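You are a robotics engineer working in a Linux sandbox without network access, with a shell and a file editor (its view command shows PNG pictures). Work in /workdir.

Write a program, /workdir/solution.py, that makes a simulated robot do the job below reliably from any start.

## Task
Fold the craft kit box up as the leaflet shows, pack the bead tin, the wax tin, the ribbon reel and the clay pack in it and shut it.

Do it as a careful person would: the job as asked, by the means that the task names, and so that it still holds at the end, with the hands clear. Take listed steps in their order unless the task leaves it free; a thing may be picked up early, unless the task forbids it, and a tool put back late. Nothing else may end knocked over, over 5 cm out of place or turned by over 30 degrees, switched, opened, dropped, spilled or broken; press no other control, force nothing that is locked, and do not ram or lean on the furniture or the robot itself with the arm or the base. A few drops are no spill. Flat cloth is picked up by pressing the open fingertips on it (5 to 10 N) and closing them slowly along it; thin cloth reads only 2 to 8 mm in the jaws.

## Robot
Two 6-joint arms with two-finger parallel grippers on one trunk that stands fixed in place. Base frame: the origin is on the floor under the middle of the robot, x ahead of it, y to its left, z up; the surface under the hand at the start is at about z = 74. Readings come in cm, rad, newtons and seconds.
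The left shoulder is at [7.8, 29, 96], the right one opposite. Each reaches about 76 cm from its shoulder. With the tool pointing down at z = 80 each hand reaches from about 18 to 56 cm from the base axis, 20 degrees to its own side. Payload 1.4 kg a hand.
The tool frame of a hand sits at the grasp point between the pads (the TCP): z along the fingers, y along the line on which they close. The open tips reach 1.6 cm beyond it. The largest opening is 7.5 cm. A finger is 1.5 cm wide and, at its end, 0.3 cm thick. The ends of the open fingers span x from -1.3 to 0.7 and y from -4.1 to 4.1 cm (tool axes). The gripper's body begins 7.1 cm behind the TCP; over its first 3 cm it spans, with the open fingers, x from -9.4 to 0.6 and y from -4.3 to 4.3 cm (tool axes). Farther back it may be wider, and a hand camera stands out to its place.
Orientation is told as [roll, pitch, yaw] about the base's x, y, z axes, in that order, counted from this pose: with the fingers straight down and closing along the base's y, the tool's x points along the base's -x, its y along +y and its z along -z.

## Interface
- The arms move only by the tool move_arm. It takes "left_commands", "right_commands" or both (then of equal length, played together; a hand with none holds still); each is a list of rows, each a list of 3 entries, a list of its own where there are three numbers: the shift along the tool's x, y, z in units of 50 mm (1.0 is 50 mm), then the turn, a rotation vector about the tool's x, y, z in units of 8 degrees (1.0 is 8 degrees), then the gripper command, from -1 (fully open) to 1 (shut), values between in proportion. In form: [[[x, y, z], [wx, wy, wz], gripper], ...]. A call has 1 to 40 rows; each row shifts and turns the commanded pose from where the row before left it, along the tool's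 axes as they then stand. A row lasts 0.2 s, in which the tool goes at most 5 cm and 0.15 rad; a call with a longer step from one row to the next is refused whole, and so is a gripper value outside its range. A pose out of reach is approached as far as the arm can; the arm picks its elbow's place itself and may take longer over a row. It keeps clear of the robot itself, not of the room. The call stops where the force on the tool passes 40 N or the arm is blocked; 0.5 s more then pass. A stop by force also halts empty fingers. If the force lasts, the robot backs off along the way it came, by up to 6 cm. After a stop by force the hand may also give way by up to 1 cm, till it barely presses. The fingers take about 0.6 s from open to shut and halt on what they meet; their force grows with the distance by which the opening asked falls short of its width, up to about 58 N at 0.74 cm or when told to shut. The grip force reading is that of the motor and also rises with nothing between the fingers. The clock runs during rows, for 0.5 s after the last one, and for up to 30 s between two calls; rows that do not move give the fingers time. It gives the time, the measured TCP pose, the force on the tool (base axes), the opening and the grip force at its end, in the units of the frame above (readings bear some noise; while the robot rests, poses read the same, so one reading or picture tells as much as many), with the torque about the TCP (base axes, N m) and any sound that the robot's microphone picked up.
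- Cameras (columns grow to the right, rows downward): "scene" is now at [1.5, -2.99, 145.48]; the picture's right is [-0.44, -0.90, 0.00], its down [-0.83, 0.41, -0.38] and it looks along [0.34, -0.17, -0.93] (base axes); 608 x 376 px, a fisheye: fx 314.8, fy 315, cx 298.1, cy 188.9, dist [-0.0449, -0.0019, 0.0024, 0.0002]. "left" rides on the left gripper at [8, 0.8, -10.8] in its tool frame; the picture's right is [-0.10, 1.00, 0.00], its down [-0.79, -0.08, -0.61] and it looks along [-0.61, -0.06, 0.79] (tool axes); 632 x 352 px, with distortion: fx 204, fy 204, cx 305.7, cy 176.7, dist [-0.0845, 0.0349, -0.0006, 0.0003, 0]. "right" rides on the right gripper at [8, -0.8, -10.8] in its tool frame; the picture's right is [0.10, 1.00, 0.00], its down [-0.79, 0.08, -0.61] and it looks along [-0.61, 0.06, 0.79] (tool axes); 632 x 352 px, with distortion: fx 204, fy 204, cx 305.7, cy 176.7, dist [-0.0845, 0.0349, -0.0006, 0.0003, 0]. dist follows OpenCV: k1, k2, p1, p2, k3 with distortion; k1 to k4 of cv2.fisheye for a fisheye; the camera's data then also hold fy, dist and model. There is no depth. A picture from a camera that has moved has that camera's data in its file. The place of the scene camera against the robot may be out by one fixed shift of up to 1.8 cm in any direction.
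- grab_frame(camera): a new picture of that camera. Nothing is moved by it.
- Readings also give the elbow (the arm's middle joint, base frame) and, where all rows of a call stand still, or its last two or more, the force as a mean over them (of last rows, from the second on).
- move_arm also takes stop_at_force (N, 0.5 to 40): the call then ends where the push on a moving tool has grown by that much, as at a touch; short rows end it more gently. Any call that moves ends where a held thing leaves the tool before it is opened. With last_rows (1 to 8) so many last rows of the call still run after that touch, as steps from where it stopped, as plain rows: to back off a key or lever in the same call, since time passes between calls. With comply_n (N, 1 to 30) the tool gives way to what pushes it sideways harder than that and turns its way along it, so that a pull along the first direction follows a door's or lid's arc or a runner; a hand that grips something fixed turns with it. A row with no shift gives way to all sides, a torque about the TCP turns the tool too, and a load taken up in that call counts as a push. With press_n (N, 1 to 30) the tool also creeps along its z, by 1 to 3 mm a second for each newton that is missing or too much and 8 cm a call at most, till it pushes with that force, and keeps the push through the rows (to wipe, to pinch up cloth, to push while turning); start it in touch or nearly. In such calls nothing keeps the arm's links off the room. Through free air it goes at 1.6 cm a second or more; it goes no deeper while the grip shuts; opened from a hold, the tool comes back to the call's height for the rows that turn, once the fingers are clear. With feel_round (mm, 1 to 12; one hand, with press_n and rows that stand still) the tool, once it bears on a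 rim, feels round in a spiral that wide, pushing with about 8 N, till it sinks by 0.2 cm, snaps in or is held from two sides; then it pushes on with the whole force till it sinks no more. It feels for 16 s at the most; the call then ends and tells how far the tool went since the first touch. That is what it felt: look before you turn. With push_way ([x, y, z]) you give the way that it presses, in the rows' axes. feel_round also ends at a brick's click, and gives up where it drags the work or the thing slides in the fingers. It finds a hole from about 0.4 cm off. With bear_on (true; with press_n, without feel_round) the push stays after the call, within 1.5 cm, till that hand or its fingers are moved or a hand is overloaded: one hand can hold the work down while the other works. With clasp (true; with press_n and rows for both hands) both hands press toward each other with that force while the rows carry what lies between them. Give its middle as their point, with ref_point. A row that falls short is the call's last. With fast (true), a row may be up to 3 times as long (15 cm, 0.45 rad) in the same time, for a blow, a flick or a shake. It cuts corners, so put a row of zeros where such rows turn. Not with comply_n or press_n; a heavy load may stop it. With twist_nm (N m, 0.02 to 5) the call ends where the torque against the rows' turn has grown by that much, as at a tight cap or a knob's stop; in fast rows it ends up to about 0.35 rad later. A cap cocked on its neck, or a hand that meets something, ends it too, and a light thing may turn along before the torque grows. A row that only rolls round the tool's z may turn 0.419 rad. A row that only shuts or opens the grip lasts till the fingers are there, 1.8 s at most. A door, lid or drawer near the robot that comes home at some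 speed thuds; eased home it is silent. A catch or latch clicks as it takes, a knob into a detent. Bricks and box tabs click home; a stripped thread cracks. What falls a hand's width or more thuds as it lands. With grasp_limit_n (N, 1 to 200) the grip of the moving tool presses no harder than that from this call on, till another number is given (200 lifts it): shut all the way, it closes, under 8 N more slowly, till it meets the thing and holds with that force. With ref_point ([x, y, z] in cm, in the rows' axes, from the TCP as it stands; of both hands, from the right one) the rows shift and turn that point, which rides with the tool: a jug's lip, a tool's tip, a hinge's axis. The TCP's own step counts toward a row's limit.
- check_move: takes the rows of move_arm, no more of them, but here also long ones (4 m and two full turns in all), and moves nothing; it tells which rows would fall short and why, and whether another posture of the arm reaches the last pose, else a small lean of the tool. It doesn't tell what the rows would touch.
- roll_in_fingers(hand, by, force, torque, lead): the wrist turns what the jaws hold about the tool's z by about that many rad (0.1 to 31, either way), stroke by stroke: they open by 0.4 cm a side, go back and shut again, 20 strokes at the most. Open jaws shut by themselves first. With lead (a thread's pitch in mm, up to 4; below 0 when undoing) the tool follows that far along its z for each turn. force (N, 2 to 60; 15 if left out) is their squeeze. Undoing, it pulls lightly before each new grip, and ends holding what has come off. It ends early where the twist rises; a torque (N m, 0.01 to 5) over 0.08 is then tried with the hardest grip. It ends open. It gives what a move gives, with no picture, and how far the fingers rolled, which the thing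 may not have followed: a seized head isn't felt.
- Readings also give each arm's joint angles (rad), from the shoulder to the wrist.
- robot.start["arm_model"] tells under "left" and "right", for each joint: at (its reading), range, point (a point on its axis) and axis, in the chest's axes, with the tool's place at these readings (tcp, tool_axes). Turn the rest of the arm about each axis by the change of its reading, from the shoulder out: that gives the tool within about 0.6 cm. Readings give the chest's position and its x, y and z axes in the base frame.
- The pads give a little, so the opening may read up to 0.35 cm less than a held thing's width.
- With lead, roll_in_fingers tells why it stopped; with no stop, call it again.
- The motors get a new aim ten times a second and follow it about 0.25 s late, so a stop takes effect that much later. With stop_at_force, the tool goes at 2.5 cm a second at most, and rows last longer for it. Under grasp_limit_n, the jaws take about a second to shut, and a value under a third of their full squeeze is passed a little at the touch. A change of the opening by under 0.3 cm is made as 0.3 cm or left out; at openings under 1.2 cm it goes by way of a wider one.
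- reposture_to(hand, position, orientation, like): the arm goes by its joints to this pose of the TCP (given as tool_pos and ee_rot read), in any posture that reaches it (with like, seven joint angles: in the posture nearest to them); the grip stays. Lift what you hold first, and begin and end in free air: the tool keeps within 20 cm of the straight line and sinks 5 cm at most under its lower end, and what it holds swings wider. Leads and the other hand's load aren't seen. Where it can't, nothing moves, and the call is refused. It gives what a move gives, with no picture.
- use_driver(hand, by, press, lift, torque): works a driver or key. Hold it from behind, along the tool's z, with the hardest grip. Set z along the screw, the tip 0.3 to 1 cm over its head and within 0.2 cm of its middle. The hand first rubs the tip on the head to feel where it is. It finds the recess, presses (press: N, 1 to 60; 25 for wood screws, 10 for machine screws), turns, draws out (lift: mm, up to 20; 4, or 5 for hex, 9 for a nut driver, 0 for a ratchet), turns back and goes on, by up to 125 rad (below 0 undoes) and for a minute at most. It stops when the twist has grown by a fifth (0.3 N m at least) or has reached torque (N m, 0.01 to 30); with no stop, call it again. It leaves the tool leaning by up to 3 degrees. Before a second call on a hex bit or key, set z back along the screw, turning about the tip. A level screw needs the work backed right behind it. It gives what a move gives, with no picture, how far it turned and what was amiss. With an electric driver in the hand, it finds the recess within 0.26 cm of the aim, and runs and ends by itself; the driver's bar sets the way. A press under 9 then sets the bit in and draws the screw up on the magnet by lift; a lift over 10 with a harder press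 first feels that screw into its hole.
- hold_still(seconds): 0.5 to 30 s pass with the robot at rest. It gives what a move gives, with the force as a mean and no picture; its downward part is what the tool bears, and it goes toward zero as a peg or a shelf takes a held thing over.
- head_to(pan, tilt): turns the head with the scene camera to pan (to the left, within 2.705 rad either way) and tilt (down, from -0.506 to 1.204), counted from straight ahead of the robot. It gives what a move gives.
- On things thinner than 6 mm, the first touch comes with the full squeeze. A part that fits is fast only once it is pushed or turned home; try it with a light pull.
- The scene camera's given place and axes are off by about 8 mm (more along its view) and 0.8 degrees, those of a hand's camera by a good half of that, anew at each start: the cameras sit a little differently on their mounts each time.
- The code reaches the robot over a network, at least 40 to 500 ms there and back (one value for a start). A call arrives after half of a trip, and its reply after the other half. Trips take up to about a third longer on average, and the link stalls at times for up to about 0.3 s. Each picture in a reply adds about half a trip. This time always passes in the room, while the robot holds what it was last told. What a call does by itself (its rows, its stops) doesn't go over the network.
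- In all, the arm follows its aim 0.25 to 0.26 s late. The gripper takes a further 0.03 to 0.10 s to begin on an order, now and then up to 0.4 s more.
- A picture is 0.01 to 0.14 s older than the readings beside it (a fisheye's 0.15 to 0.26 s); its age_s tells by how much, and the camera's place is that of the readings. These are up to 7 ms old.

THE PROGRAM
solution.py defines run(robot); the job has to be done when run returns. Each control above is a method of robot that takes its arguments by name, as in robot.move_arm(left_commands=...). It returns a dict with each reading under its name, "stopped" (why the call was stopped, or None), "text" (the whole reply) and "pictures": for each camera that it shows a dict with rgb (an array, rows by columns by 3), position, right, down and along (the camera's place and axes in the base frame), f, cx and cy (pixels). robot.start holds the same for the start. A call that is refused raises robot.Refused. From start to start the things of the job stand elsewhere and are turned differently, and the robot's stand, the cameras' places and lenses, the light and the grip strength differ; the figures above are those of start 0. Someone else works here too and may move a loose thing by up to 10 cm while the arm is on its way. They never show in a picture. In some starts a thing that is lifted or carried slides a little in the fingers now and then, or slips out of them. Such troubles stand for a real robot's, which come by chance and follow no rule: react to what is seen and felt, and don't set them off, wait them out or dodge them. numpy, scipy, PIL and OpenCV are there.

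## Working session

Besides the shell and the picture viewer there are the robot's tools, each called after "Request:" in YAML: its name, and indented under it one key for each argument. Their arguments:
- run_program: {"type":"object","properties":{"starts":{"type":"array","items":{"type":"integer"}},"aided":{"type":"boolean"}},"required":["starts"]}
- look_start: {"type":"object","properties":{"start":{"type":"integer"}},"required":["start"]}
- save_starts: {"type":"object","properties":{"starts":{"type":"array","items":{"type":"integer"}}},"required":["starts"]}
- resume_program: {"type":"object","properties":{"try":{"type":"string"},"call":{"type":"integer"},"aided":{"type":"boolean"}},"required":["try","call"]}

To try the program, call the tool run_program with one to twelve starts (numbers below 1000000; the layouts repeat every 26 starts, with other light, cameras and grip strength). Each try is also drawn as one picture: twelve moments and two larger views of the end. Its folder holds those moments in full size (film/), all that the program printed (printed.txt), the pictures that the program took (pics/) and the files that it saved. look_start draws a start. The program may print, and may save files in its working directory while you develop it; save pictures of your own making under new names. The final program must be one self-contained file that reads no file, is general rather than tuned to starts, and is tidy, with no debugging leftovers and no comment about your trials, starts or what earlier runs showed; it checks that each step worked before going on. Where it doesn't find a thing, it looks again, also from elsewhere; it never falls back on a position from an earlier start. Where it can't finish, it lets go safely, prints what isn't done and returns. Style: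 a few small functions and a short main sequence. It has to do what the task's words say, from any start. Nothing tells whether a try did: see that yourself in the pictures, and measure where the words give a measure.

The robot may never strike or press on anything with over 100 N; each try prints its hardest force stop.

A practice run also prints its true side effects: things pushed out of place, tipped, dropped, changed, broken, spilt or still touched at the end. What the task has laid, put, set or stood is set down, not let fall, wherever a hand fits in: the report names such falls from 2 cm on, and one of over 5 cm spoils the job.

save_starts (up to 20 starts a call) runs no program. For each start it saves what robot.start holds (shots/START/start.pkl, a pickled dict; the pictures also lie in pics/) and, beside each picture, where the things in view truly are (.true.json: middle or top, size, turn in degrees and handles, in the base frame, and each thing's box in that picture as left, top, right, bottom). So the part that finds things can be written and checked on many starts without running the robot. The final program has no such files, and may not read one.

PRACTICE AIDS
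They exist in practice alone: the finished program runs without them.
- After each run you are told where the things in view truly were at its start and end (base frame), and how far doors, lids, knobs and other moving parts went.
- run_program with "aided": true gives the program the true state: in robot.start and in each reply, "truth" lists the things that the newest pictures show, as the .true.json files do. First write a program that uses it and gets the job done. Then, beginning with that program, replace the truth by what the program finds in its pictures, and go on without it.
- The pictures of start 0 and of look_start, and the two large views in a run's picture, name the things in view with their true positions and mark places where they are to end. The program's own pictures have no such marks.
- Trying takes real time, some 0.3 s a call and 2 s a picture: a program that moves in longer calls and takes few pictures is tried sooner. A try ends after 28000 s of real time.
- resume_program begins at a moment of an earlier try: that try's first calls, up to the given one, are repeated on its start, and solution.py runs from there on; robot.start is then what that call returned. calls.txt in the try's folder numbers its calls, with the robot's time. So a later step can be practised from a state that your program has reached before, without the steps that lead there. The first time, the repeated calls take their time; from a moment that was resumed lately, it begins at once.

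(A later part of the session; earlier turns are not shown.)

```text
truly, at the start (base frame, cm): craft kit box middle [39.9, 15.9, 74.1], turned -81.0 degrees; bead tin middle [50.1, -24.4, 75.3], turned 68.0 degrees; craft kit box inside top [40.1, 15.9, 74.3], turned -81.0 degrees; wax tin middle [53.8, -15.6, 75.3], turned 68.0 degrees; ribbon reel middle [41.2, -20.8, 75.3], turned 68.0 degrees; clay pack middle [44.9, -11.9, 75.3], turned 68.0 degrees; craft kit box front wall middle [30.0, 14.3, 74.1], turned to -0.0 degrees (shut 90.0, open 0.0); craft kit box wall top middle [27.3, 13.9, 74.1], turned to -0.0 degrees (shut 90.0, open 0.0); craft kit box inner wall middle [24.6, 13.5, 74.1], turned to 0.0 degrees (shut 90.0, open 0.0); craft kit box right front ear middle [31.6, 3.4, 74.1], turned to -0.0 degrees (shut 90.0, open 0.0); craft kit box left front ear middle [28.0, 25.2, 74.1], turned to -0.0 degrees (shut 90.0, open 0.0); craft kit box right side middle [41.7, 5.0, 74.1], turned to 0.0 degrees (shut 90.0, open 0.0); craft kit box left side middle [38.2, 26.8, 74.1], turned to 0.0 degrees (shut 90.0, open 0.0); craft kit box back wall middle [49.9, 17.5, 74.1], turned to -0.0 degrees (shut 90.0, open 0.0); supplies tray middle [47.5, -18.2, 74.5], turned 68.0 degrees; craft kit box right back ear middle [51.6, 6.6, 74.1], turned to 0.0 degrees (shut 90.0, open 0.0)
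truly, at the end (base frame, cm): craft kit box inside top [36.5, 7.0, 74.3], turned 5.0 degrees; craft kit box back wall middle [35.8, 14.5, 76.6], turned to 87.4 degrees (shut 90.0, open 0.0); craft kit box lid middle [36.4, 7.5, 78.9], turned to 93.2 degrees (shut 90.0, open 0.0); craft kit box left lid wing middle [28.5, 6.5, 77.0], turned to 96.3 degrees (shut 90.0, open 0.0); craft kit box left side middle [27.9, 6.0, 76.6], turned to 89.7 degrees (shut 90.0, open 0.0); supplies tray middle [47.5, -18.2, 74.5], turned 68.0 degrees; craft kit box right side middle [45.1, 7.6, 76.6], turned to 89.7 degrees (shut 90.0, open 0.0); craft kit box wall top middle [37.2, -0.5, 79.0], turned to 85.8 degrees (shut 90.0, open 0.0); craft kit box lid flap middle [37.1, 0.3, 76.8], turned to 86.4 degrees (shut 90.0, open 0.0); craft kit box front wall middle [37.2, -0.8, 76.6], turned to 89.4 degrees (shut 90.0, open 0.0); craft kit box inner wall middle [37.2, -0.1, 76.6], turned to 93.3 degrees (shut 90.0, open 0.0)
truly, parts that move: craft kit box front wall turns from 90 (shut) to 0 (open) degrees: -0 at the start, -0 to 90.6 on the way, 89.4 at the end; craft kit box wall top turns from 90 (shut) to 0 (open) degrees: -0 at the start, -0.1 to 97.3 on the way, 85.8 at the end; craft kit box inner wall turns from 90 (shut) to 0 (open) degrees: 0 at the start, 0 to 107.7 on the way, 93.3 at the end; craft kit box right front ear turns from 90 (shut) to 0 (open) degrees: -0 at the start, -18.4 to 164.2 on the way, 89.6 at the end; craft kit box left front ear turns from 90 (shut) to 0 (open) degrees: -0 at the start, -13.7 to 159.9 on the way, 89.6 at the end; craft kit box right side turns from 90 (shut) to 0 (open) degrees: 0 at the start, 0 to 145.1 on the way, 89.7 at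 the end; craft kit box left side turns from 90 (shut) to 0 (open) degrees: 0 at the start, 0 to 141.8 on the way, 89.7 at the end; craft kit box back wall turns from 90 (shut) to 0 (open) degrees: -0 at the start, -1 to 90.5 on the way, 87.4 at the end

start 32: the program ran to its end; ended at 1297 s after 562 calls; force stops 0; side effects: none; picture: runs/064_start32/film.png
truly, at the start (base frame, cm): craft kit box middle [33.9, 18.7, 74.1], turned -37.0 degrees; bead tin middle [55.2, 1.4, 75.3], turned -63.0 degrees; craft kit box inside top [34.0, 18.8, 74.3], turned -37.0 degrees; wax tin middle [59.6, -7.1, 75.3], turned -63.0 degrees; ribbon reel middle [63.7, 5.8, 75.3], turned -63.0 degrees; clay pack middle [68.1, -2.7, 75.3], turned -63.0 degrees; craft kit box front wall middle [27.8, 10.6, 74.1], turned to -0.0 degrees (shut 90.0, open 0.0); craft kit box wall top middle [26.1, 8.5, 74.1], turned to -0.0 degrees (shut 90.0, open 0.0); craft kit box inner wall middle [24.5, 6.3, 74.1], turned to -0.0 degrees (shut 90.0, open 0.0); craft kit box left front ear middle [18.9, 17.2, 74.1], turned to -0.0 degrees (shut 90.0, open 0.0); craft kit box left side middle [25.1, 25.4, 74.1], turned to 0.0 degrees (shut 90.0, open 0.0); craft kit box right front ear middle [36.5, 3.8, 74.1], turned to -0.0 degrees (shut 90.0, open 0.0); craft kit box right side middle [42.7, 11.9, 74.1], turned to 0.0 degrees (shut 90.0, open 0.0); craft kit box back wall middle [40.0, 26.7, 74.1], turned to -0.0 degrees (shut 90.0, open 0.0); craft kit box left back ear middle [31.2, 33.3, 74.1], turned to 0.0 degrees (shut 90.0, open 0.0); craft kit box right back ear middle [48.8, 19.9, 74.1], turned to 0.0 degrees (shut 90.0, open 0.0)
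truly, at the end (base frame, cm): craft kit box middle [39.2, 16.2, 74.1], turned -11.0 degrees; craft kit box inside top [39.2, 16.4, 74.3], turned -11.0 degrees; craft kit box left back ear middle [34.7, 24.6, 76.6], turned to 89.4 degrees (shut 90.0, open 0.0); craft kit box left lid wing middle [31.4, 18.2, 76.8], turned to 96.0 degrees (shut 90.0, open 0.0); craft kit box left side middle [30.7, 17.8, 76.6], turned to 89.7 degrees (shut 90.0, open 0.0); craft kit box lid middle [39.3, 16.9, 78.7], turned to 94.6 degrees (shut 90.0, open 0.0); craft kit box back wall middle [40.6, 23.9, 76.6], turned to 87.5 degrees (shut 90.0, open 0.0); craft kit box wall top middle [37.8, 9.0, 79.0], turned to 90.0 degrees (shut 90.0, open 0.0); craft kit box lid flap middle [38.0, 9.8, 76.4], turned to 85.1 degrees (shut 90.0, open 0.0); craft kit box inner wall middle [37.9, 9.4, 76.6], turned to 89.1 degrees (shut 90.0, open 0.0); craft kit box front wall middle [37.8, 8.7, 76.6], turned to 89.4 degrees (shut 90.0, open 0.0); craft kit box right side middle [47.7, 14.6, 76.6], turned to 89.7 degrees (shut 90.0, open 0.0); box folding leaflet middle [13.7, 65.1, 87.3], turned -50.0 degrees
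truly, parts that move: craft kit box front wall turns from 90 (shut) to 0 (open) degrees: -0 at the start, -0 to 90.7 on the way, 89.4 at the end; craft kit box wall top turns from 90 (shut) to 0 (open) degrees: -0 at the start, -0 to 90.3 on the way, 90 at the end; craft kit box inner wall turns from 90 (shut) to 0 (open) degrees: -0 at the start, -0 to 105.8 on the way, 89.1 at the end; craft kit box left front ear turns from 90 (shut) to 0 (open) degrees: -0 at the start, -11.1 to 164.5 on the way, 89.6 at the end; craft kit box left side turns from 90 (shut) to 0 (open) degrees: 0 at the start, 0 to 140.7 on the way, 89.7 at the end; craft kit box right front ear turns from 90 (shut) to 0 (open) degrees: -0 at the start, -17.3 to 158.7 on the way, 89.6 at the end; craft kit box right side turns from 90 (shut) to 0 (open) degrees: 0 at the start, 0 to 143.1 on the way, 89.7 at the end; craft kit box back wall turns from 90 (shut) to 0 (open) degrees: -0 at the start, -0.3 to 90.5 on the way, 87.5 at the end

start 33: the program ran to its end; ended at 1417 s after 597 calls; force stops 0; side effects: none; picture: runs/064_start33/film.png
truly, at the start (base frame, cm): craft kit box middle [35.3, 19.2, 74.1], turned -98.0 degrees; bead tin middle [50.0, -12.3, 75.3], turned -149.0 degrees; craft kit box inside top [35.4, 19.1, 74.3], turned -98.0 degrees; wax tin middle [41.7, -17.2, 75.3], turned -149.0 degrees; ribbon reel middle [54.9, -20.5, 75.3], turned -149.0 degrees; clay pack middle [46.6, -25.4, 75.3], turned -149.0 degrees; craft kit box right side middle [33.7, 8.2, 74.1], turned to 0.0 degrees (shut 90.0, open 0.0); craft kit box right front ear middle [23.6, 9.6, 74.1], turned to -0.0 degrees (shut 90.0, open 0.0); craft kit box right back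 ear middle [43.7, 6.8, 74.1], turned to 0.0 degrees (shut 90.0, open 0.0); craft kit box front wall middle [25.3, 20.6, 74.1], turned to -0.0 degrees (shut 90.0, open 0.0); craft kit box wall top middle [22.6, 20.9, 74.1], turned to -0.0 degrees (shut 90.0, open 0.0); craft kit box back wall middle [45.3, 17.7, 74.1], turned to -0.0 degrees (shut 90.0, open 0.0); craft kit box inner wall middle [19.9, 21.3, 74.1], turned to 0.0 degrees (shut 90.0, open 0.0); supplies tray middle [48.3, -18.9, 74.5], turned -149.0 degrees; craft kit box right lid wing middle [53.6, 6.4, 74.1], turned to 0.0 degrees (shut 90.0, open 0.0); craft kit box left side middle [36.8, 30.1, 74.1], turned to 0.0 degrees (shut 90.0, open 0.0)
truly, at the end (base frame, cm): craft kit box middle [31.0, 18.4, 74.1], turned -179.0 degrees; bead tin middle [26.7, 19.8, 75.2], turned -29.0 degrees; craft kit box inside top [31.0, 18.3, 74.3], turned -179.0 degrees; wax tin middle [33.5, 20.6, 75.2], turned -40.0 degrees; ribbon reel middle [35.6, 1.8, 75.4], turned 57.0 degrees; clay pack middle [33.6, 15.7, 75.2], turned -89.0 degrees; craft kit box wall top middle [30.8, 25.8, 79.0], turned to 87.9 degrees (shut 90.0, open 0.0); craft kit box front wall middle [30.8, 26.1, 76.6], turned to 89.4 degrees (shut 90.0, open 0.0); craft kit box inner wall middle [30.8, 25.4, 76.6], turned to 91.2 degrees (shut 90.0, open 0.0); craft kit box right side middle [22.3, 18.2, 76.6], turned to 89.1 degrees (shut 90.0, open 0.0); craft kit box left side middle [39.6, 18.7, 76.6], turned to 91.0 degrees (shut 90.0, open 0.0); craft kit box right back ear middle [25.2, 10.8, 76.6], turned to 86.1 degrees (shut 90.0, open 0.0); craft kit box lid flap middle [31.7, -9.3, 75.9], turned to 59.4 degrees (shut 90.0, open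 0.0); craft kit box left back ear middle [37.1, 11.2, 76.5], turned to 88.9 degrees (shut 90.0, open 0.0); craft kit box back wall middle [31.2, 8.4, 74.3], turned to 2.7 degrees (shut 90.0, open 0.0); supplies tray middle [48.4, -18.9, 74.5], turned -149.0 degrees
truly, parts that move: craft kit box right side turns from 90 (shut) to 0 (open) degrees: 0 at the start, 0 to 145.1 on the way, 89.1 at the end; craft kit box right front ear turns from 90 (shut) to 0 (open) degrees: -0 at the start, -22.5 to 159.5 on the way, 89.6 at the end; craft kit box right back ear turns from 90 (shut) to 0 (open) degrees: 0 at the start, -22.5 to 165.7 on the way, 86.1 at the end; craft kit box front wall turns from 90 (shut) to 0 (open) degrees: -0 at the start, -0 to 90.9 on the way, 89.4 at the end; craft kit box wall top turns from 90 (shut) to 0 (open) degrees: -0 at the start, -0 to 96.5 on the way, 87.9 at the end; craft kit box back wall turns from 90 (shut) to 0 (open) degrees: -0 at the start, -1.2 to 39.5 on the way, 2.7 at the end; craft kit box inner wall turns from 90 (shut) to 0 (open) degrees: 0 at the start, 0 to 106.4 on the way, 91.2 at the end; craft kit box right lid wing turns from 90 (shut) to 0 (open) degrees: 0 at the start, 0 to 158.2 on the way, 96.4 at the end

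start 34: the program ran to its end; ended at 1149 s after 504 calls; force stops 0; side effects: none; picture: runs/064_start34/film.png
truly, at the start (base frame, cm): craft kit box middle [45.1, 17.8, 74.1], turned -127.0 degrees; bead tin middle [60.9, -18.7, 75.3], turned 142.0 degrees; craft kit box inside top [45.2, 17.7, 74.3], turned -127.0 degrees; wax tin middle [53.3, -12.9, 75.3], turned 142.0 degrees; ribbon reel middle [55.1, -26.3, 75.3], turned 142.0 degrees; clay pack middle [47.5, -20.5, 75.3], turned 142.0 degrees; craft kit box right front ear middle [30.3, 15.0, 74.1], turned to -0.0 degrees (shut 90.0, open 0.0); craft kit box right side middle [38.5, 8.9, 74.1], turned to 0.0 degrees (shut 90.0, open 0.0); craft kit box front wall middle [37.0, 23.8, 74.1], turned to -0.0 degrees (shut 90.0, open 0.0); craft kit box right back ear middle [46.6, 3.0, 74.1], turned to 0.0 degrees (shut 90.0, open 0.0); craft kit box wall top middle [34.8, 25.4, 74.1], turned to -0.0 degrees (shut 90.0, open 0.0); craft kit box inner wall middle [32.6, 27.0, 74.1], turned to 0.0 degrees (shut 90.0, open 0.0); supplies tray middle [54.2, -19.6, 74.5], turned 142.0 degrees; craft kit box back wall middle [53.2, 11.8, 74.1], turned to -0.0 degrees (shut 90.0, open 0.0); craft kit box right lid wing middle [55.1, -2.1, 74.1], turned to 0.0 degrees (shut 90.0, open 0.0); craft kit box left front ear middle [43.5, 32.8, 74.1], turned to -0.0 degrees (shut 90.0, open 0.0)
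truly, at the end (base frame, cm): craft kit box middle [41.3, 0.9, 74.1], turned 26.0 degrees; craft kit box inside top [41.2, 1.1, 74.3], turned 26.0 degrees; craft kit box back wall middle [38.0, 7.9, 76.6], turned to 87.5 degrees (shut 90.0, open 0.0); craft kit box left back ear middle [32.8, 5.0, 76.6], turned to 89.4 degrees (shut 90.0, open 0.0); craft kit box wall top middle [44.5, -5.7, 79.0], turned to 85.0 degrees (shut 90.0, open 0.0); craft kit box left side middle [33.5, -2.8, 76.6], turned to 89.7 degrees (shut 90.0, open 0.0); craft kit box left lid wing middle [33.7, -2.3, 76.9], turned to 87.8 degrees (shut 90.0, open 0.0); craft kit box front wall middle [44.6, -6.0, 76.6], turned to 89.4 degrees (shut 90.0, open 0.0); craft kit box inner wall middle [44.3, -5.4, 76.6], turned to 94.1 degrees (shut 90.0, open 0.0); craft kit box lid flap middle [44.1, -5.0, 76.6], turned to 85.5 degrees (shut 90.0, open 0.0); craft kit box lid middle [41.0, 1.5, 78.7], turned to 94.2 degrees (shut 90.0, open 0.0); supplies tray middle [54.2, -19.6, 74.5], turned 142.0 degrees; craft kit box right side middle [49.1, 4.6, 76.6], turned to 89.7 degrees (shut 90.0, open 0.0)
truly, parts that move: craft kit box right front ear turns from 90 (shut) to 0 (open) degrees: -0 at the start, -19.4 to 159.6 on the way, 89.6 at the end; craft kit box right side turns from 90 (shut) to 0 (open) degrees: 0 at the start, 0 to 145.2 on the way, 89.7 at the end; craft kit box front wall turns from 90 (shut) to 0 (open) degrees: -0 at the start, -0 to 90.6 on the way, 89.4 at the end; craft kit box right back ear turns from 90 (shut) to 0 (open) degrees: 0 at the start, -19.6 to 168.7 on the way, 90.1 at the end; craft kit box wall top turns from 90 (shut) to 0 (open) degrees: -0 at the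 start, -0 to 92.7 on the way, 85 at the end; craft kit box inner wall turns from 90 (shut) to 0 (open) degrees: 0 at the start, 0 to 105.3 on the way, 94.1 at the end; craft kit box back wall turns from 90 (shut) to 0 (open) degrees: -0 at the start, -0.7 to 90.5 on the way, 87.5 at the end; craft kit box right lid wing turns from 90 (shut) to 0 (open) degrees: 0 at the start, 0 to 163.4 on the way, 98.7 at the end

start 36: the program ran to its end; ended at 1268 s after 610 calls; force stops 0; side effects: none; picture: runs/064_start36/film.png
truly, at the start (base frame, cm): craft kit box middle [40.6, 20.2, 74.1], turned -123.0 degrees; bead tin middle [37.3, -10.4, 75.3], turned -98.0 degrees; craft kit box inside top [40.8, 20.1, 74.3], turned -123.0 degrees; wax tin middle [35.9, -19.9, 75.3], turned -98.0 degrees; ribbon reel middle [46.8, -11.7, 75.3], turned -98.0 degrees; clay pack middle [45.4, -21.2, 75.3], turned -98.0 degrees; supplies tray middle [41.4, -15.8, 74.5], turned -98.0 degrees; craft kit box right front ear middle [26.0, 16.6, 74.1], turned to -0.0 degrees (shut 90.0, open 0.0); craft kit box right side middle [34.6, 11.0, 74.1], turned to 0.0 degrees (shut 90.0, open 0.0); craft kit box front wall middle [32.2, 25.8, 74.1], turned to -0.0 degrees (shut 90.0, open 0.0); craft kit box wall top middle [29.9, 27.3, 74.1], turned to -0.0 degrees (shut 90.0, open 0.0); craft kit box inner wall middle [27.7, 28.8, 74.1], turned to 0.0 degrees (shut 90.0, open 0.0); craft kit box right back ear middle [42.9, 5.5, 74.1], turned to 0.0 degrees (shut 90.0, open 0.0); craft kit box back wall middle [49.1, 14.7, 74.1], turned to -0.0 degrees (shut 90.0, open 0.0); craft kit box left front ear middle [38.2, 35.1, 74.1], turned to -0.0 degrees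 (shut 90.0, open 0.0); craft kit box left side middle [46.7, 29.5, 74.1], turned to 0.0 degrees (shut 90.0, open 0.0)
truly, at the end (base frame, cm): craft kit box wall top middle [35.6, 21.9, 79.0], turned to 81.2 degrees (shut 90.0, open 0.0); craft kit box front wall middle [35.6, 22.2, 76.6], turned to 89.5 degrees (shut 90.0, open 0.0); craft kit box inner wall middle [35.7, 21.5, 76.7], turned to 97.9 degrees (shut 90.0, open 0.0); craft kit box lid flap middle [35.8, 21.0, 76.6], turned to 85.8 degrees (shut 90.0, open 0.0); craft kit box lid middle [37.1, 13.9, 78.8], turned to 93.9 degrees (shut 90.0, open 0.0); craft kit box right lid wing middle [29.1, 12.7, 76.9], turned to 93.0 degrees (shut 90.0, open 0.0); craft kit box right side middle [28.4, 13.1, 76.6], turned to 89.7 degrees (shut 90.0, open 0.0); supplies tray middle [41.4, -15.8, 74.5], turned -98.0 degrees; craft kit box left side middle [45.5, 16.2, 76.6], turned to 89.8 degrees (shut 90.0, open 0.0); craft kit box right back ear middle [32.4, 6.3, 76.6], turned to 89.4 degrees (shut 90.0, open 0.0); craft kit box back wall middle [38.4, 7.0, 76.6], turned to 87.5 degrees (shut 90.0, open 0.0); box folding leaflet middle [55.1, 60.2, 87.3], turned -86.0 degrees
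truly, parts that move: craft kit box right front ear turns from 90 (shut) to 0 (open) degrees: -0 at the start, -23.8 to 158.9 on the way, 89.6 at the end; craft kit box right side turns from 90 (shut) to 0 (open) degrees: 0 at the start, 0 to 146.9 on the way, 89.7 at the end; craft kit box front wall turns from 90 (shut) to 0 (open) degrees: -0 at the start, -0 to 91 on the way, 89.5 at the end; craft kit box wall top turns from 90 (shut) to 0 (open) degrees: -0 at the start, -8.2 to 97 on the way, 81.2 at the end; craft kit box inner wall turns from 90 (shut) to 0 (open) degrees: 0 at the start, -1.9 to 106.1 on the way, 97.9 at the end; craft kit box right back ear turns from 90 (shut) to 0 (open) degrees: 0 at the start, -24 to 172 on the way, 89.4 at the end; craft kit box back wall turns from 90 (shut) to 0 (open) degrees: -0 at the start, -1.3 to 90.5 on the way, 87.5 at the end; craft kit box left front ear turns from 90 (shut) to 0 (open) degrees: -0 at the start, -21.3 to 157 on the way, 89.9 at the end

start 38: the program ran to its end; ended at 1640 s after 703 calls; force stops 2, the hardest at 40 N; side effects: none; picture: runs/064_start38/film.png
truly, at the start (base frame, cm): craft kit box middle [42.0, 11.6, 74.1], turned -82.0 degrees; bead tin middle [27.8, -20.9, 75.3], turned -38.0 degrees; craft kit box inside top [42.2, 11.6, 74.3], turned -82.0 degrees; wax tin middle [35.4, -26.7, 75.3], turned -38.0 degrees; ribbon reel middle [33.7, -13.3, 75.3], turned -38.0 degrees; clay pack middle [41.3, -19.1, 75.3], turned -38.0 degrees; supplies tray middle [34.5, -20.0, 74.5], turned -38.0 degrees; craft kit box inner wall middle [26.7, 9.3, 74.1], turned to 0.0 degrees (shut 90.0, open 0.0); craft kit box wall top middle [29.4, 9.7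, 74.1], turned to -0.0 degrees (shut 90.0, open 0.0); craft kit box front wall middle [32.1, 10.1, 74.1], turned to -0.0 degrees (shut 90.0, open 0.0); craft kit box right front ear middle [33.5, -0.9, 74.1], turned to -0.0 degrees (shut 90.0, open 0.0); craft kit box left front ear middle [30.3, 21.0, 74.1], turned to -0.0 degrees (shut 90.0, open 0.0); craft kit box right side middle [43.7, 0.6, 74.1], turned to 0.0 degrees (shut 90.0, open 0.0); craft kit box left side middle [40.4, 22.5, 74.1], turned to 0.0 degrees (shut 90.0, open 0.0); craft kit box back wall middle [52.0, 13.1, 74.1], turned to -0.0 degrees (shut 90.0, open 0.0); craft kit box right back ear middle [53.6, 2.1, 74.1], turned to 0.0 degrees (shut 90.0, open 0.0)
truly, at the end (base frame, cm): craft kit box wall top middle [35.9, 22.5, 79.0], turned to 82.3 degrees (shut 90.0, open 0.0); craft kit box front wall middle [35.8, 22.9, 76.6], turned to 89.5 degrees (shut 90.0, open 0.0); craft kit box inner wall middle [36.0, 22.2, 76.7], turned to 96.7 degrees (shut 90.0, open 0.0); craft kit box lid flap middle [36.1, 21.7, 76.6], turned to 85.7 degrees (shut 90.0, open 0.0); craft kit box lid middle [37.7, 14.7, 78.8], turned to 94.0 degrees (shut 90.0, open 0.0); craft kit box right lid wing middle [29.8, 13.1, 76.9], turned to 93.0 degrees (shut 90.0, open 0.0); craft kit box right side middle [29.1, 13.4, 76.6], turned to 89.8 degrees (shut 90.0, open 0.0); supplies tray middle [34.6, -20.0, 74.5], turned -38.0 degrees; craft kit box left side middle [46.0, 17.4, 76.6], turned to 89.7 degrees (shut 90.0, open 0.0); craft kit box back wall middle [39.3, 7.8, 76.6], turned to 87.5 degrees (shut 90.0, open 0.0); box folding leaflet middle [56.2, 52.4, 87.3], turned -106.0 degrees
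truly, parts that move: craft kit box inner wall turns from 90 (shut) to 0 (open) degrees: 0 at the start, 0 to 109.8 on the way, 96.7 at the end; craft kit box wall top turns from 90 (shut) to 0 (open) degrees: -0 at the start, -0 to 89.6 on the way, 82.3 at the end; craft kit box front wall turns from 90 (shut) to 0 (open) degrees: -0 at the start, -0.6 to 91.1 on the way, 89.5 at the end; craft kit box right front ear turns from 90 (shut) to 0 (open) degrees: -0 at the start, -18.4 to 165.1 on the way, 89.6 at the end; craft kit box left front ear turns from 90 (shut) to 0 (open) degrees: -0 at the start, -16.2 to 153.5 on the way, 89.6 at the end; craft kit box right side turns from 90 (shut) to 0 (open) degrees: 0 at the start, 0 to 145.1 on the way, 89.8 at the end; craft kit box left side turns from 90 (shut) to 0 (open) degrees: 0 at the start, 0 to 142.6 on the way, 89.7 at the end; craft kit box back wall turns from 90 (shut) to 0 (open) degrees: -0 at the start, -0.6 to 90.5 on the way, 87.5 at the end
```

```bash
cd /workdir
cut -c1-170 runs/064_start29/log.txt | sed -n '/== sides/,$p' | head -50; echo; grep -v "^   look" runs/064_start33/log.txt | cut -c1-170 | sed -n '/== down/,$p' | head -50
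```

```text
== sides c142 t298 real 306
   slide l0 39,16,14 34,12,24 34,13,24
   plans r0:(-1,82,()) l8:(0,0,0,(30,15)) l6:(0,-10)
   look 32 r False -0.2,1.0,0.6,0.0 {}
   look 35 ls True 0.0,1.1,0.9,0.0 {'lbe': '69/80'}
 lbe sweep c161 t338 #35 [34.2 11.9 y23] LS74 lbe80
   look 36 l True 0.0,1.1,0.8,0.0 {'lbe': '71/80'}
 lbe press c167 t350 #37 [34.2 11.9 y23] LS78 lbe89
   slide l3 34,13,25 43,9,45 43,9,45
   plans l0:(1,82,()) r8:(270,15,0,(30,30)) r4:(0,40)
   look 42 r False -0.1,1.2,-0.0,0.0 {}
   look 44 rs True 0.3,1.1,0.6,0.0 {'rfe': '78/-5'}
 rfe sweep c190 t391 #44 [43.2 7.8 y45] LS85 RS68
   look 45 r False 0.3,1.1,0.6,0.0 {'rfe': '78/-5'}
   look 46 sr True 0.3,1.2,0.6,0.0 {'rfe': '78/-5'}
   look 47 rs True 0.2,1.2,0.7,0.0 {'rfe': '57/-5'}
 rfe press c197 t406 #47 [43.3 7.8 y45] 
   look 48 lrs True 0.3,1.2,0.6,0.0 {'rfe': '57/-5'}
   plans l0:(1,82,()) r4:(0,40)
   look 50 r False 0.4,1.2,1.2,0.0 {'rfe': '57/-5'}
   look 51 sr True 0.3,1.2,0.9,0.0 {'rfe': '58/-5'}
   look 52 rs True 0.3,1.2,0.9,0.0 {'rfe': '35/-5'}
 rfe press c213 t439 #52 [43.2 7.8 y44] 
   look 53 lrs True 0.4,1.1,0.6,0.0 {'rfe': '34/-5'}
   plans l0:(1,82,()) r8:(270,15,0,(30,30)) r4:(0,40)
   look 55 r False 0.3,1.0,0.1,0.0 {'rfe': '34/-5'}
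   look 56 sr True 0.2,1.2,0.7,0.0 {'rfe': '33/-5'}
   look 57 rs True 0.2,1.2,1.2,0.0 {'rfe': '78/-5'}
 rfe sweep c229 t474 #57 [43.3 8.0 y45] RS66
   look 58 r False 0.2,1.2,1.2,0.0 {'rfe': '78/-5'}
   look 59 sr True 0.2,1.2,1.3,0.0 {'rfe': '78/-5'}
   look 60 rs True 0.2,1.2,1.3,0.0 {'rfe': '35/-5'}
 rfe press c236 t489 #60 [43.3 8.0 y45] 
   look 61 lrs True 0.3,1.1,1.1,0.0 {'rfe': '34/-5'}
   blame r 0.6,0.5,2.3,-0.3,1.4,-0.2
   plans l0:(1,82,()) r8:(270,15,0,(30,30)) r7:(0,30)
   look 63 r False 0.2,1.1,0.6,0.0 {'rfe': '35/-5'}
   look 64 sr True 0.2,1.2,1.4,0.0 {'rfe': '34/-5'}
 rfe sweep c252 t519 #65 [43.6 8.0 y47] RS62
   blame r 0.2,1.0,1.4,0.8,1.0,1.0
   plans l0:(1,82,()) r11:(330,15,0,(30,30)) r7:(0,30)
   look 68 r False 0.4,0.8,0.6,0.0 {}
   look 70 rs True 0.3,0.8,2.3,0.0 {'rfe': '-24/-4'}
 rfe sweep c268 t549 #70 [43.5 8.3 y47] rfe-4 rbe-4
   blame r 0.3,1.1,1.1,0.9,1.0,0.0
   look 71 lrs True 0.2,0.9,1.4,0.0 {'rfe': '-22/-4'}
   plans l0:(1,82,()) r12:(300,15,0,(30,30)) r7:(0,30)
   look 73 r False 0.6,1.0,2.5,0.0 {'rfe': '-20/-4'}
   look 74 sr True 0.3,1.1,0.5,0.0 {'rfe': '-20/-4'}
 rfe sweep c284 t585 #75 [43.1 8.4 y46] rfe-6

== down c462 t1146 real 1306
   slide l1 55,12,213 49,12,203 49,12,204
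   sighted 473 right clay pack 3 True 47.8,-25.2,30.0 true 46.6,-25.4,75.3 y31
 pick c477 clay pack r2 (20, 3.8) True w3.8
 lay c485 clay pack (3.6, 3.4) True
   close True 3.1,2.7 176
   lies 3.6,3.0 (3.6, 3.4) 3.8,2.8,1.2
   sighted 491 left bead tin 3 True 50.6,-12.8,0.0 true 50.0,-12.3,75.3 y31
 pick c495 bead tin l10 (38, 4.8) True w4.7
 lay c503 bead tin (-2.2, -3.4) True
   close True -1.8,-4.0 156
   lies -1.4,-4.2 (-2.2, -3.4) -1.5,-4.1,1.2
   sighted 510 left wax tin 3 True 43.2,-18.2,0.0 true 41.8,-17.2,75.3 y31
 pick c514 wax tin l12 (38, 4.2) True w4.0
 lay c523 wax tin (-2.2, 3.4) True
   close True -2.5,3.3 156
   lies -0.8,2.6 (-2.2, 3.4) -0.9,2.5,1.2
   plans r15:(3.6,-3.4)
   sighted 529 right ribbon reel 3 True 56.0,-21.6,0.0 true 54.9,-20.5,75.3 y31
 pick c533 ribbon reel r5 (30, 4.6) True w5.0
   HALTED c547 a hand has strayed
   sighted 552 scene ribbon reel 10 False 56.0,-21.6,0.0 true 42.6,4.6,76.8 y144
   sighted 553 right ribbon reel 10 False 56.0,-21.6,0.0 true 42.6,4.6,76.8 y144
   sighted 554 left ribbon reel 10 False 56.0,-21.6,0.0 true 42.6,4.6,76.8 y144
   sighted 555 scene ribbon reel 18 False 56.0,-21.6,0.0 true 42.6,4.6,76.8 y144
   sighted 556 right ribbon reel 18 False 56.0,-21.6,0.0 true 42.6,4.6,76.8 y144
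   sighted 557 left ribbon reel 18 False 56.0,-21.6,0.0 true 42.6,4.6,76.8 y144
   sighted 560 right ribbon reel 3 True 43.4,4.4,0.0 true 42.6,4.6,76.8 y144
 pick c564 ribbon reel r27 (20, 4.6) True w5.0
 lay c573 ribbon reel (3.6, -3.4) True
   HALTED c576 the box is not seen
   lies 3.6,-4.9 (3.6, -3.4) 16.7,4.3,1.2
   items -1.4,-4.2,1.2 -2.1,2.5,1.2 16.7,4.3,1.2 2.8,2.5,1.2
== pack c578 t1363 real 1508
   seen 24.5+-0.0
   blame r 0.7,0.8,1.5,0.9,1.5,0.3
   HALTED c586 the box is not seen
   HALTED c591 the box is not seen
   HALTED c592 the box is not seen
   HALTED c593 the box is not seen
   HALTED c594 the box is not seen
   HALTED c595 the box is not seen
   HALTED c596 the box is not seen
   seen 24.5+-0.0
FAILED the lid is not shut
last [31.0 18.4 y-89] B3 L-3 lw86 RS89
end real 1571
```

```bash
cd /workdir; wc -l dev/p*.py; cat dev/p3_vision.py
```

```text
   270 dev/p1_motion.py
   155 dev/p2_model.py
   266 dev/p3_vision.py
   420 dev/p4_planning.py
   120 dev/p5_1flaps.py
    82 dev/p5_2ears.py
   162 dev/p5_3front.py
    24 dev/p5_4back.py
   265 dev/p5_5pack.py
   133 dev/p5_6shut.py
    18 dev/p6_main.py
  1915 total


# ---------------------------------------------------------------- seeing

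FINGER_ENDS = np.array([[0.68, -3.93, 1.6], [0.68, 3.93, 1.6]])
UNKNOWNS = ['x', 'y', 'yaw', 'tilt', *PANELS]
CAMERAS = {name: slice(len(UNKNOWNS) + 9 * i, len(UNKNOWNS) + 9 * i + 9) for i, name in enumerate(('scene', 'left', 'right'))}


class View:
    """A picture, the axes about which its camera may be turned amiss, and the balls of the arms that hide things in it."""

    def __init__(self, camera, picture, pivots, axes, balls):
        self.camera, self.picture, self.pivots, self.turns, self.balls = camera, picture, pivots, axes, balls
        self.rgb = picture['rgb'].astype(np.float32)
        logs = np.log(cv2.GaussianBlur(self.rgb, (0, 0), 0.7) + 25)
        pink = logs[..., 0] + logs[..., 2] - 2 * logs[..., 1]
        black, white = (cv2.morphologyEx(mask.astype(np.uint8), cv2.MORPH_OPEN, np.ones((4, 4)))
                        for mask in ((self.rgb.max(-1) < 75) & (pink < 0.15), self.rgb.min(-1) > 243))
        self.maps = np.dstack([np.clip(pink, -0.2, 0.4), logs.mean(-1), 1 - cv2.dilate(black, np.ones((5, 5))), 1 - white]).astype(np.float32)
        self.correct(np.zeros(9))

    def correct(self, error):
        """Sets the camera's pose from its errors: six turns in degrees and a shift."""
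        self.eye, self.axes = self.picture['position'], np.array([self.picture[k] for k in ('right', 'down', 'along')]).T
        for pivot, R in zip(self.pivots[::-1], Rotation.from_rotvec(self.turns * np.radians(error[:6, None])).as_matrix()[::-1]):
            self.eye, self.axes = pivot + R @ (self.eye - pivot), R @ self.axes
        self.eye = self.eye + error[6:]
        return self

    def pixels(self, points):
        x, y, z = np.moveaxis((points - self.eye) @ self.axes, -1, 0)
        r, k = np.hypot(x, y) + 1e-9, self.picture['dist']
        if self.picture['model'] == 'radial':
            a = np.minimum(r / np.maximum(z, 1e-3), 3)
            bent = a * (1 + a * a * (k[0] + a * a * k[1]))
        else:
            a = np.arctan2(r, z)
            bent = a * np.polyval([*k[::-1], 1], a * a)
        return np.stack([self.picture['f'] * bent * x / r + self.picture['cx'], self.picture['fy'] * bent * y / r + self.picture['cy']], -1)

    def sample(self, points, maps):
        return cv2.remap(maps, self.pixels(points).astype(np.float32), None, cv2.INTER_LINEAR)

    def clear(self, points):
        """Which points neither an arm nor the arms' mount hides."""
        rays, far = unit(points - self.eye), np.linalg.norm(points - self.eye, axis=-1)
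        ahead = np.clip(rays @ (self.balls - self.eye).T, 0, far[:, None])
        gaps = np.linalg.norm(self.eye + ahead[..., None] * rays[:, None] - self.balls, axis=-1)
        radii = np.tile(RADII, 2) + 0.4
        behind = self.eye[0] + rays[:, 0] * (MOUNT[1] - self.eye[2]) / np.minimum(rays[:, 2], -1e-3) < MOUNT[0]
        return (gaps > radii)[:, np.linalg.norm(self.balls - self.eye, axis=-1) > 7.5].all(1) & ~(behind & (self.eye[2] > MOUNT[1]))

    def unhidden(self, *things, margin=1.2):
        """1 in the pixels that show neither an arm nor one of these sets of points."""
        mask = np.ones(self.rgb.shape[:2], np.float32)
        sizes = self.picture['f'] * (np.tile(RADII, 2) + margin) / np.linalg.norm(self.balls - self.eye, axis=-1)
        for (x, y), size in zip(self.pixels(self.balls).astype(int).tolist(), sizes):
            if size < 65:
                cv2.circle(mask, (x, y), int(size), 0, -1)
        for points in things:
            cv2.fillConvexPoly(mask, cv2.convexHull(self.pixels(points).astype(np.int32)), 0)
        return mask

    def pinkness(self, white=0.0):
        """Above 0 on the card, below 0 on bright things of other colours, 0 where the picture tells nothing."""
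        pink, lit, tinted = (self.maps[..., i] for i in (0, 2, 3))
        return np.tanh((pink - float(np.median(pink[lit * tinted > 0])) - 0.1) / 0.1) * lit * tinted + white * (1 - tinted)


def finger_ends(view, p, R):
    """The pixels of the ends of the open fingers, where both stand out against a bright ground."""
    found = []
    for x, y in np.round(view.pixels(p + FINGER_ENDS @ R.T)).astype(int):
        patch = cv2.resize(view.rgb[y - 22:y + 30, x - 24:x + 24, 0], None, fx=4, fy=4, interpolation=cv2.INTER_CUBIC)
        dark, bright = np.percentile(patch[-30:], 10), np.percentile(patch[:100], 30)
        _, labels, stats, _ = cv2.connectedComponentsWithStats((patch < 0.55 * dark + 0.45 * bright).astype(np.uint8))
        if bright < dark + 40 or len(stats) < 2:
            return None
        rows, columns = np.nonzero(labels == 1 + stats[1:, 4].argmax())
        top = rows < rows.min() + 8
        if rows.min() < 16 or np.ptp(columns[top]) > 32:
            return None
        found.append(vec(x - 24, y - 22) + (vec(columns[top].mean(), rows.min()) - 1.5) / 4)
    return np.array(found)


def locate(layers, inside, outside, ranges, steps, allowed=lambda poses: True):
    """The x, y and yaw within the ranges at which a pattern stands out most, and by how much.

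    layers are (view, map) pairs; the maps are to be high at the points inside and low at those outside."""
    points = np.vstack([inside, outside])
    weights = np.concatenate([np.full(len(inside), 1 / len(inside)), np.full(len(outside), -1 / len(outside))])

    def score(poses):
        placed = points @ turn(2, -poses[:, 2]) + np.pad(poses[:, None, :2], ((0, 0), (0, 0), (0, 1)))
        return sum(view.sample(placed, image) for view, image in layers) @ weights * allowed(poses)

    poses = np.array(list(product(*(np.arange(low, high + 1e-6, step) for (low, high), step in zip(ranges, steps)))))
    around = np.array(list(product((-1, 0, 1), repeat=3))) * np.multiply(steps, np.ptp(ranges, axis=1) > 0)
    for shrink in (2, 4, 8, 16, 32):
        scores = np.concatenate([score(part) for part in np.array_split(poses, len(poses) // 2000 + 1)])
        best = poses[np.argsort(-scores)[:12]]
        poses = np.unique((best[:, None] + around / shrink).reshape(-1, 3), axis=0)
    return best[0], scores.max()


def first_hits(frames, eye, rays):
    """The panel that each ray meets first (or -1), and how far off."""
    depth = np.full((len(PANELS), len(rays)), np.inf)
    for n, (R, t, (_, _, _, outline)) in enumerate(zip(*frames, PANELS.values())):
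        start, way = (eye - t) @ R, rays @ R
        far = (np.sign(start[2]) * CARD / 2 - start[2]) / (way[:, 2] + 1e-9)
        corners = np.array(outline)
        edges, to = np.roll(corners, -1, 0) - corners, (start[:2] + far[:, None] * way[:, :2])[:, None] - corners
        sides = edges[:, 0] * to[..., 1] - edges[:, 1] * to[..., 0]
        depth[n] = np.where(((sides > 0).all(1) | (sides < 0).all(1)) & (far > 0), far, np.inf)
    return np.where(np.isfinite(depth.min(0)), depth.argmin(0), -1), depth.min(0)


def seen_edges(frames, view):
    """The edge points in view: place, a pixel's step out of the panel, panel, and whether the background lies beyond."""
    points, along, panel = EDGES
    R, t = frames[0][panel], frames[1][panel]
    normal = R[..., 2] * np.sign(np.sum((view.eye - t) * R[..., 2], -1))[:, None]
    outward = apply(R, points - MIDDLES[panel])
    points = apply(R, points) + t + normal * CARD / 2
    ray, far = unit(points - view.eye), np.linalg.norm(points - view.eye, axis=-1)
    out = unit(np.cross(ray, apply(R, along)))
    out *= np.sign(np.sum(out * outward, -1))[:, None]
    inner, _ = first_hits(frames, view.eye, unit(points - 0.06 * out - view.eye))
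    outer, beyond = first_hits(frames, view.eye, unit(points + 0.45 * out - view.eye))
    flush = (np.abs(np.sum(frames[0][outer][..., 2] * normal, -1)) > 0.93) & (beyond < far + 1.2)
    keep = (inner == panel) & ((outer < 0) | ~flush & (beyond > far - 0.6)) & view.clear(points)
    return points[keep], out[keep] * far[keep, None] / view.picture['f'], panel[keep], outer[keep] < 0


def edge_offsets(view, points, out, rim, scale):
    """How many pixels farther out the picture shows each edge, how sure and how sharp that is, and whether it can tell."""
    reach = int(2 * scale.max()) + 1
    offsets = np.arange(-reach - 1, reach + 2.0)
    profile = np.moveaxis(view.sample(points[:, None] + out[:, None] * np.arange(-reach - 1, reach + 4.0)[:, None], view.maps), -1, 0)
    (pink, light, lit), tinted = profile[:3, :, :-2], profile[3, :, 4:]
    usual = np.interp(light[:, 1:-1], (5.25, 5.55), (0.2, 0.08))
    fade, shade = np.tanh(np.maximum(pink[:, :-2] - pink[:, 2:], 0) / usual), np.abs(light[:, :-2] - light[:, 2:])
    strength = np.where(rim[:, None], fade, 0.5 * np.tanh(fade + 3 * shade))
    known, offsets = lit[:, :-2] * lit[:, 2:] * tinted, offsets[1:-1]
    weights = strength ** 2 * known * np.exp(-0.5 * (offsets / scale[:, None]) ** 2)
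    total = weights.sum(1) + 1e-6
    miss = weights @ offsets / total
    return miss, total / (total + 0.1), np.sum(weights * (offsets - miss[:, None]) ** 2, 1) / total, known[:, reach]


Fit = namedtuple('Fit', 'support share box errors doubt')


def fit(start, errors, doubt, view):
    """Moves the box, its creases and the camera onto the picture's edges, each as far as the doubt about it allows."""
    box, change, prior, own = start, np.zeros(len(doubt)), np.linalg.inv(doubt), CAMERAS[view.camera]
    least = np.full(len(doubt), -np.inf)
    least[3:len(UNKNOWNS)] = [-(30 if 'ear' in name else 2) - angle for name, angle in {'tilt': start.tilt, **start.angles}.items()]
    for narrowing in (1.6, 1.6, 1.1, 0.8, 0.55, 0.4, 0.28, 0.2, 0.12, 0.06, 0):
        R, t = frames = box.frames()
        points, out, panel, rim = seen_edges(frames, view.correct((errors + change)[own]))
        if len(points) < 10:
            return Fit(0, 0, start, errors, doubt)
        pull = out / np.sum(out ** 2, -1)[:, None]
        spin = lambda axis, about: np.radians(np.sum(np.cross(axis, points[:, None] - about) * pull[:, None], -1))
        J = np.zeros((len(points), len(doubt)))
        J[:, :len(UNKNOWNS)] = np.hstack([pull[:, :2], spin(Z, vec(box.x, box.y, 0)),
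                                          spin(box.R[:, 1], box.world(vec(7.65, 0, 0))) * ~MOVED_BY[panel, list(PANELS).index('back'), None],
                                          spin(apply(R, HINGES[:, 1]), apply(R, HINGES[:, 0]) + t) * MOVED_BY[panel]])
        J[:, own] = -np.hstack([spin(view.turns, view.pivots), pull])
        scale = np.clip(narrowing * np.sqrt(np.sum(J @ doubt * J, 1)), 1.5, 24)
        miss, sure, blur, known = edge_offsets(view, points, out, rim, scale)
        weight = trust = sure * np.where(rim, 1, np.clip((10 - scale) / 6, 0, 1)) / (2 + blur + 0.3 * scale ** 2) / 2
        for _ in range(3):
            H = J.T @ (J * weight[:, None]) + prior
            step = np.linalg.solve(H, J.T @ (weight * miss) - prior @ change)
            weight = trust / (1 + ((miss - J @ step) / (0.5 * scale + 0.5)) ** 2)
        change = np.maximum(change + step, least)
        box = start.changed(dict(zip(UNKNOWNS, change)))
    pixels = view.pixels(points)
    crowd = np.exp(-np.sum((pixels[:, None] - pixels) ** 2, -1) / 18).sum(1)
    support = known / crowd @ (sure - np.where(rim, 0.45, 0.3)) - 0.25 * change @ prior @ change
    return Fit(support, known @ (sure > 0.5) / max(known.sum(), 30), box, errors + change, np.linalg.inv(H))


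class Sight:
    """What is believed of the box and of the errors of the arms and the cameras, with the doubt about it all."""

    def __init__(self, rig):
        self.rig, self.box, self.guesses, self.fingers = rig, Box(0, 0, 0), ({},), {'left': [], 'right': []}
        joints = [0.8, 1.1, 1.1, 1.8, 1.6, 3, 0.3, 0.3, 0.3]
        self.doubt = np.diag(np.square([0.1] * len(UNKNOWNS) + [0.8, 0.8, 0.8, 0.01, 0.01, 0.01, 1, 1, 1] + joints * 2))
        self.errors = np.zeros(len(self.doubt))

    def view(self, camera):
        picture = self.rig.picture(camera)
        balls = np.vstack([arm.balls()[0] for arm in self.rig.arms])
        if camera == 'scene':
            view = View(camera, picture, np.tile(picture['position'], (6, 1)), np.tile(np.eye(3), (2, 1)), balls)
        else:
            arm = getattr(self.rig, camera)
            view = View(camera, picture, *forward(arm.side, inverse(arm.side, *arm.reading()))[2:], balls)
            self.remount(view, arm)
        return view.correct(self.errors[CAMERAS[camera]])

    def remount(self, view, arm):
        """Shifts a hand camera on its mount so that it sees the fingers' ends where they are."""
        (p, R), seen = arm.reading(), self.fingers[arm.name]
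        ends = finger_ends(view, p, R) if arm.width() > OPEN - 0.06 else None
        if ends is not None:
            seen.append(ends)
        if seen:
            shift = least_squares(lambda m: (view.pixels(p + (FINGER_ENDS - m) @ R.T) - np.median(seen, 0)).ravel(), np.zeros(3)).x
            view.picture = {**view.picture, 'position': view.picture['position'] + R @ shift}

    def expect(self, box=None, guesses=({},), place=0.0, **doubts):
        """Sets what the next look starts from: guesses at the angles, and more doubt about the place (cm) and the named angles."""
        doubts = {'x': place, 'y': place, 'yaw': 4 * place, **doubts}
        self.box, self.guesses = box or self.box, guesses
        self.doubt = self.doubt + np.diag(np.square([doubts.get(name, 0) for name in UNKNOWNS] + [0] * 27))

    def follow(self, box, views):
        """Fits a guess to one view after the other: the support for it, the views that agree, and the belief that results."""
        support, seen, errors, doubt = 0, 0, self.errors, self.doubt
        for view in views:
            drift = np.zeros(len(doubt))
            drift[CAMERAS[view.camera]] = (view.camera != 'scene') * vec(0.03, 0.03, 0.03, 0.2, 0.2, 0.2, 0.12, 0.12, 0.12)
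            found = fit(box, errors, doubt + np.diag(drift ** 2), view)
            support += found.support
            if found.share > 0.55:
                seen, (box, errors, doubt) = seen + 1, found[2:]
        return support, seen, (box, errors, doubt)

    def update(self, views):
        """Takes the guess that the views support most, the whole scene first if the place is in doubt; tells whether the box was seen."""
        views = sorted(views, key=lambda view: (view.camera == 'scene') != (self.doubt[0, 0] > 1))
        _, seen, belief = max((self.follow(self.box.folded(**guess), views) for guess in self.guesses), key=lambda option: option[0])
        if seen:
            (box, self.errors, self.doubt), self.guesses = belief, ({},)
            self.box = box.folded(tilt=0) if box.tilt < box.angles['back'] + 8 else box.folded(back=0)
        for arm in self.rig.arms:
            error = self.errors[CAMERAS[arm.name]]
            arm.offsets, arm.shift = np.radians(error[:6]), error[6:]
        for view in views:
            view.correct(self.errors[CAMERAS[view.camera]])
        return seen > 0

    def search(self, scene, *views):
        """Looks for the box, folded as it is believed to be, all over the table."""
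        shape = self.box.moved()
        points, out, _, rim = seen_edges(shape.frames(), Overhead(scene.picture))
        points, out = points[rim][::4], unit(out[rim][::4])
        (x, y, yaw), _ = locate([(scene, scene.pinkness())], np.vstack([points - 1.2 * out, points - 3.5 * out]), points + 1.5 * out,
                                [(18, 62), (-10, 38), (-120, 130)], (2, 2, 10))
        self.expect(shape.moved(x, y, yaw), self.guesses, place=1)
        return self.update([scene, *views])


class Overhead:
    """A view from far above."""

    def __init__(self, picture):
        self.eye, self.picture, self.clear = vec(0, 0, 900), picture, lambda points: True
```

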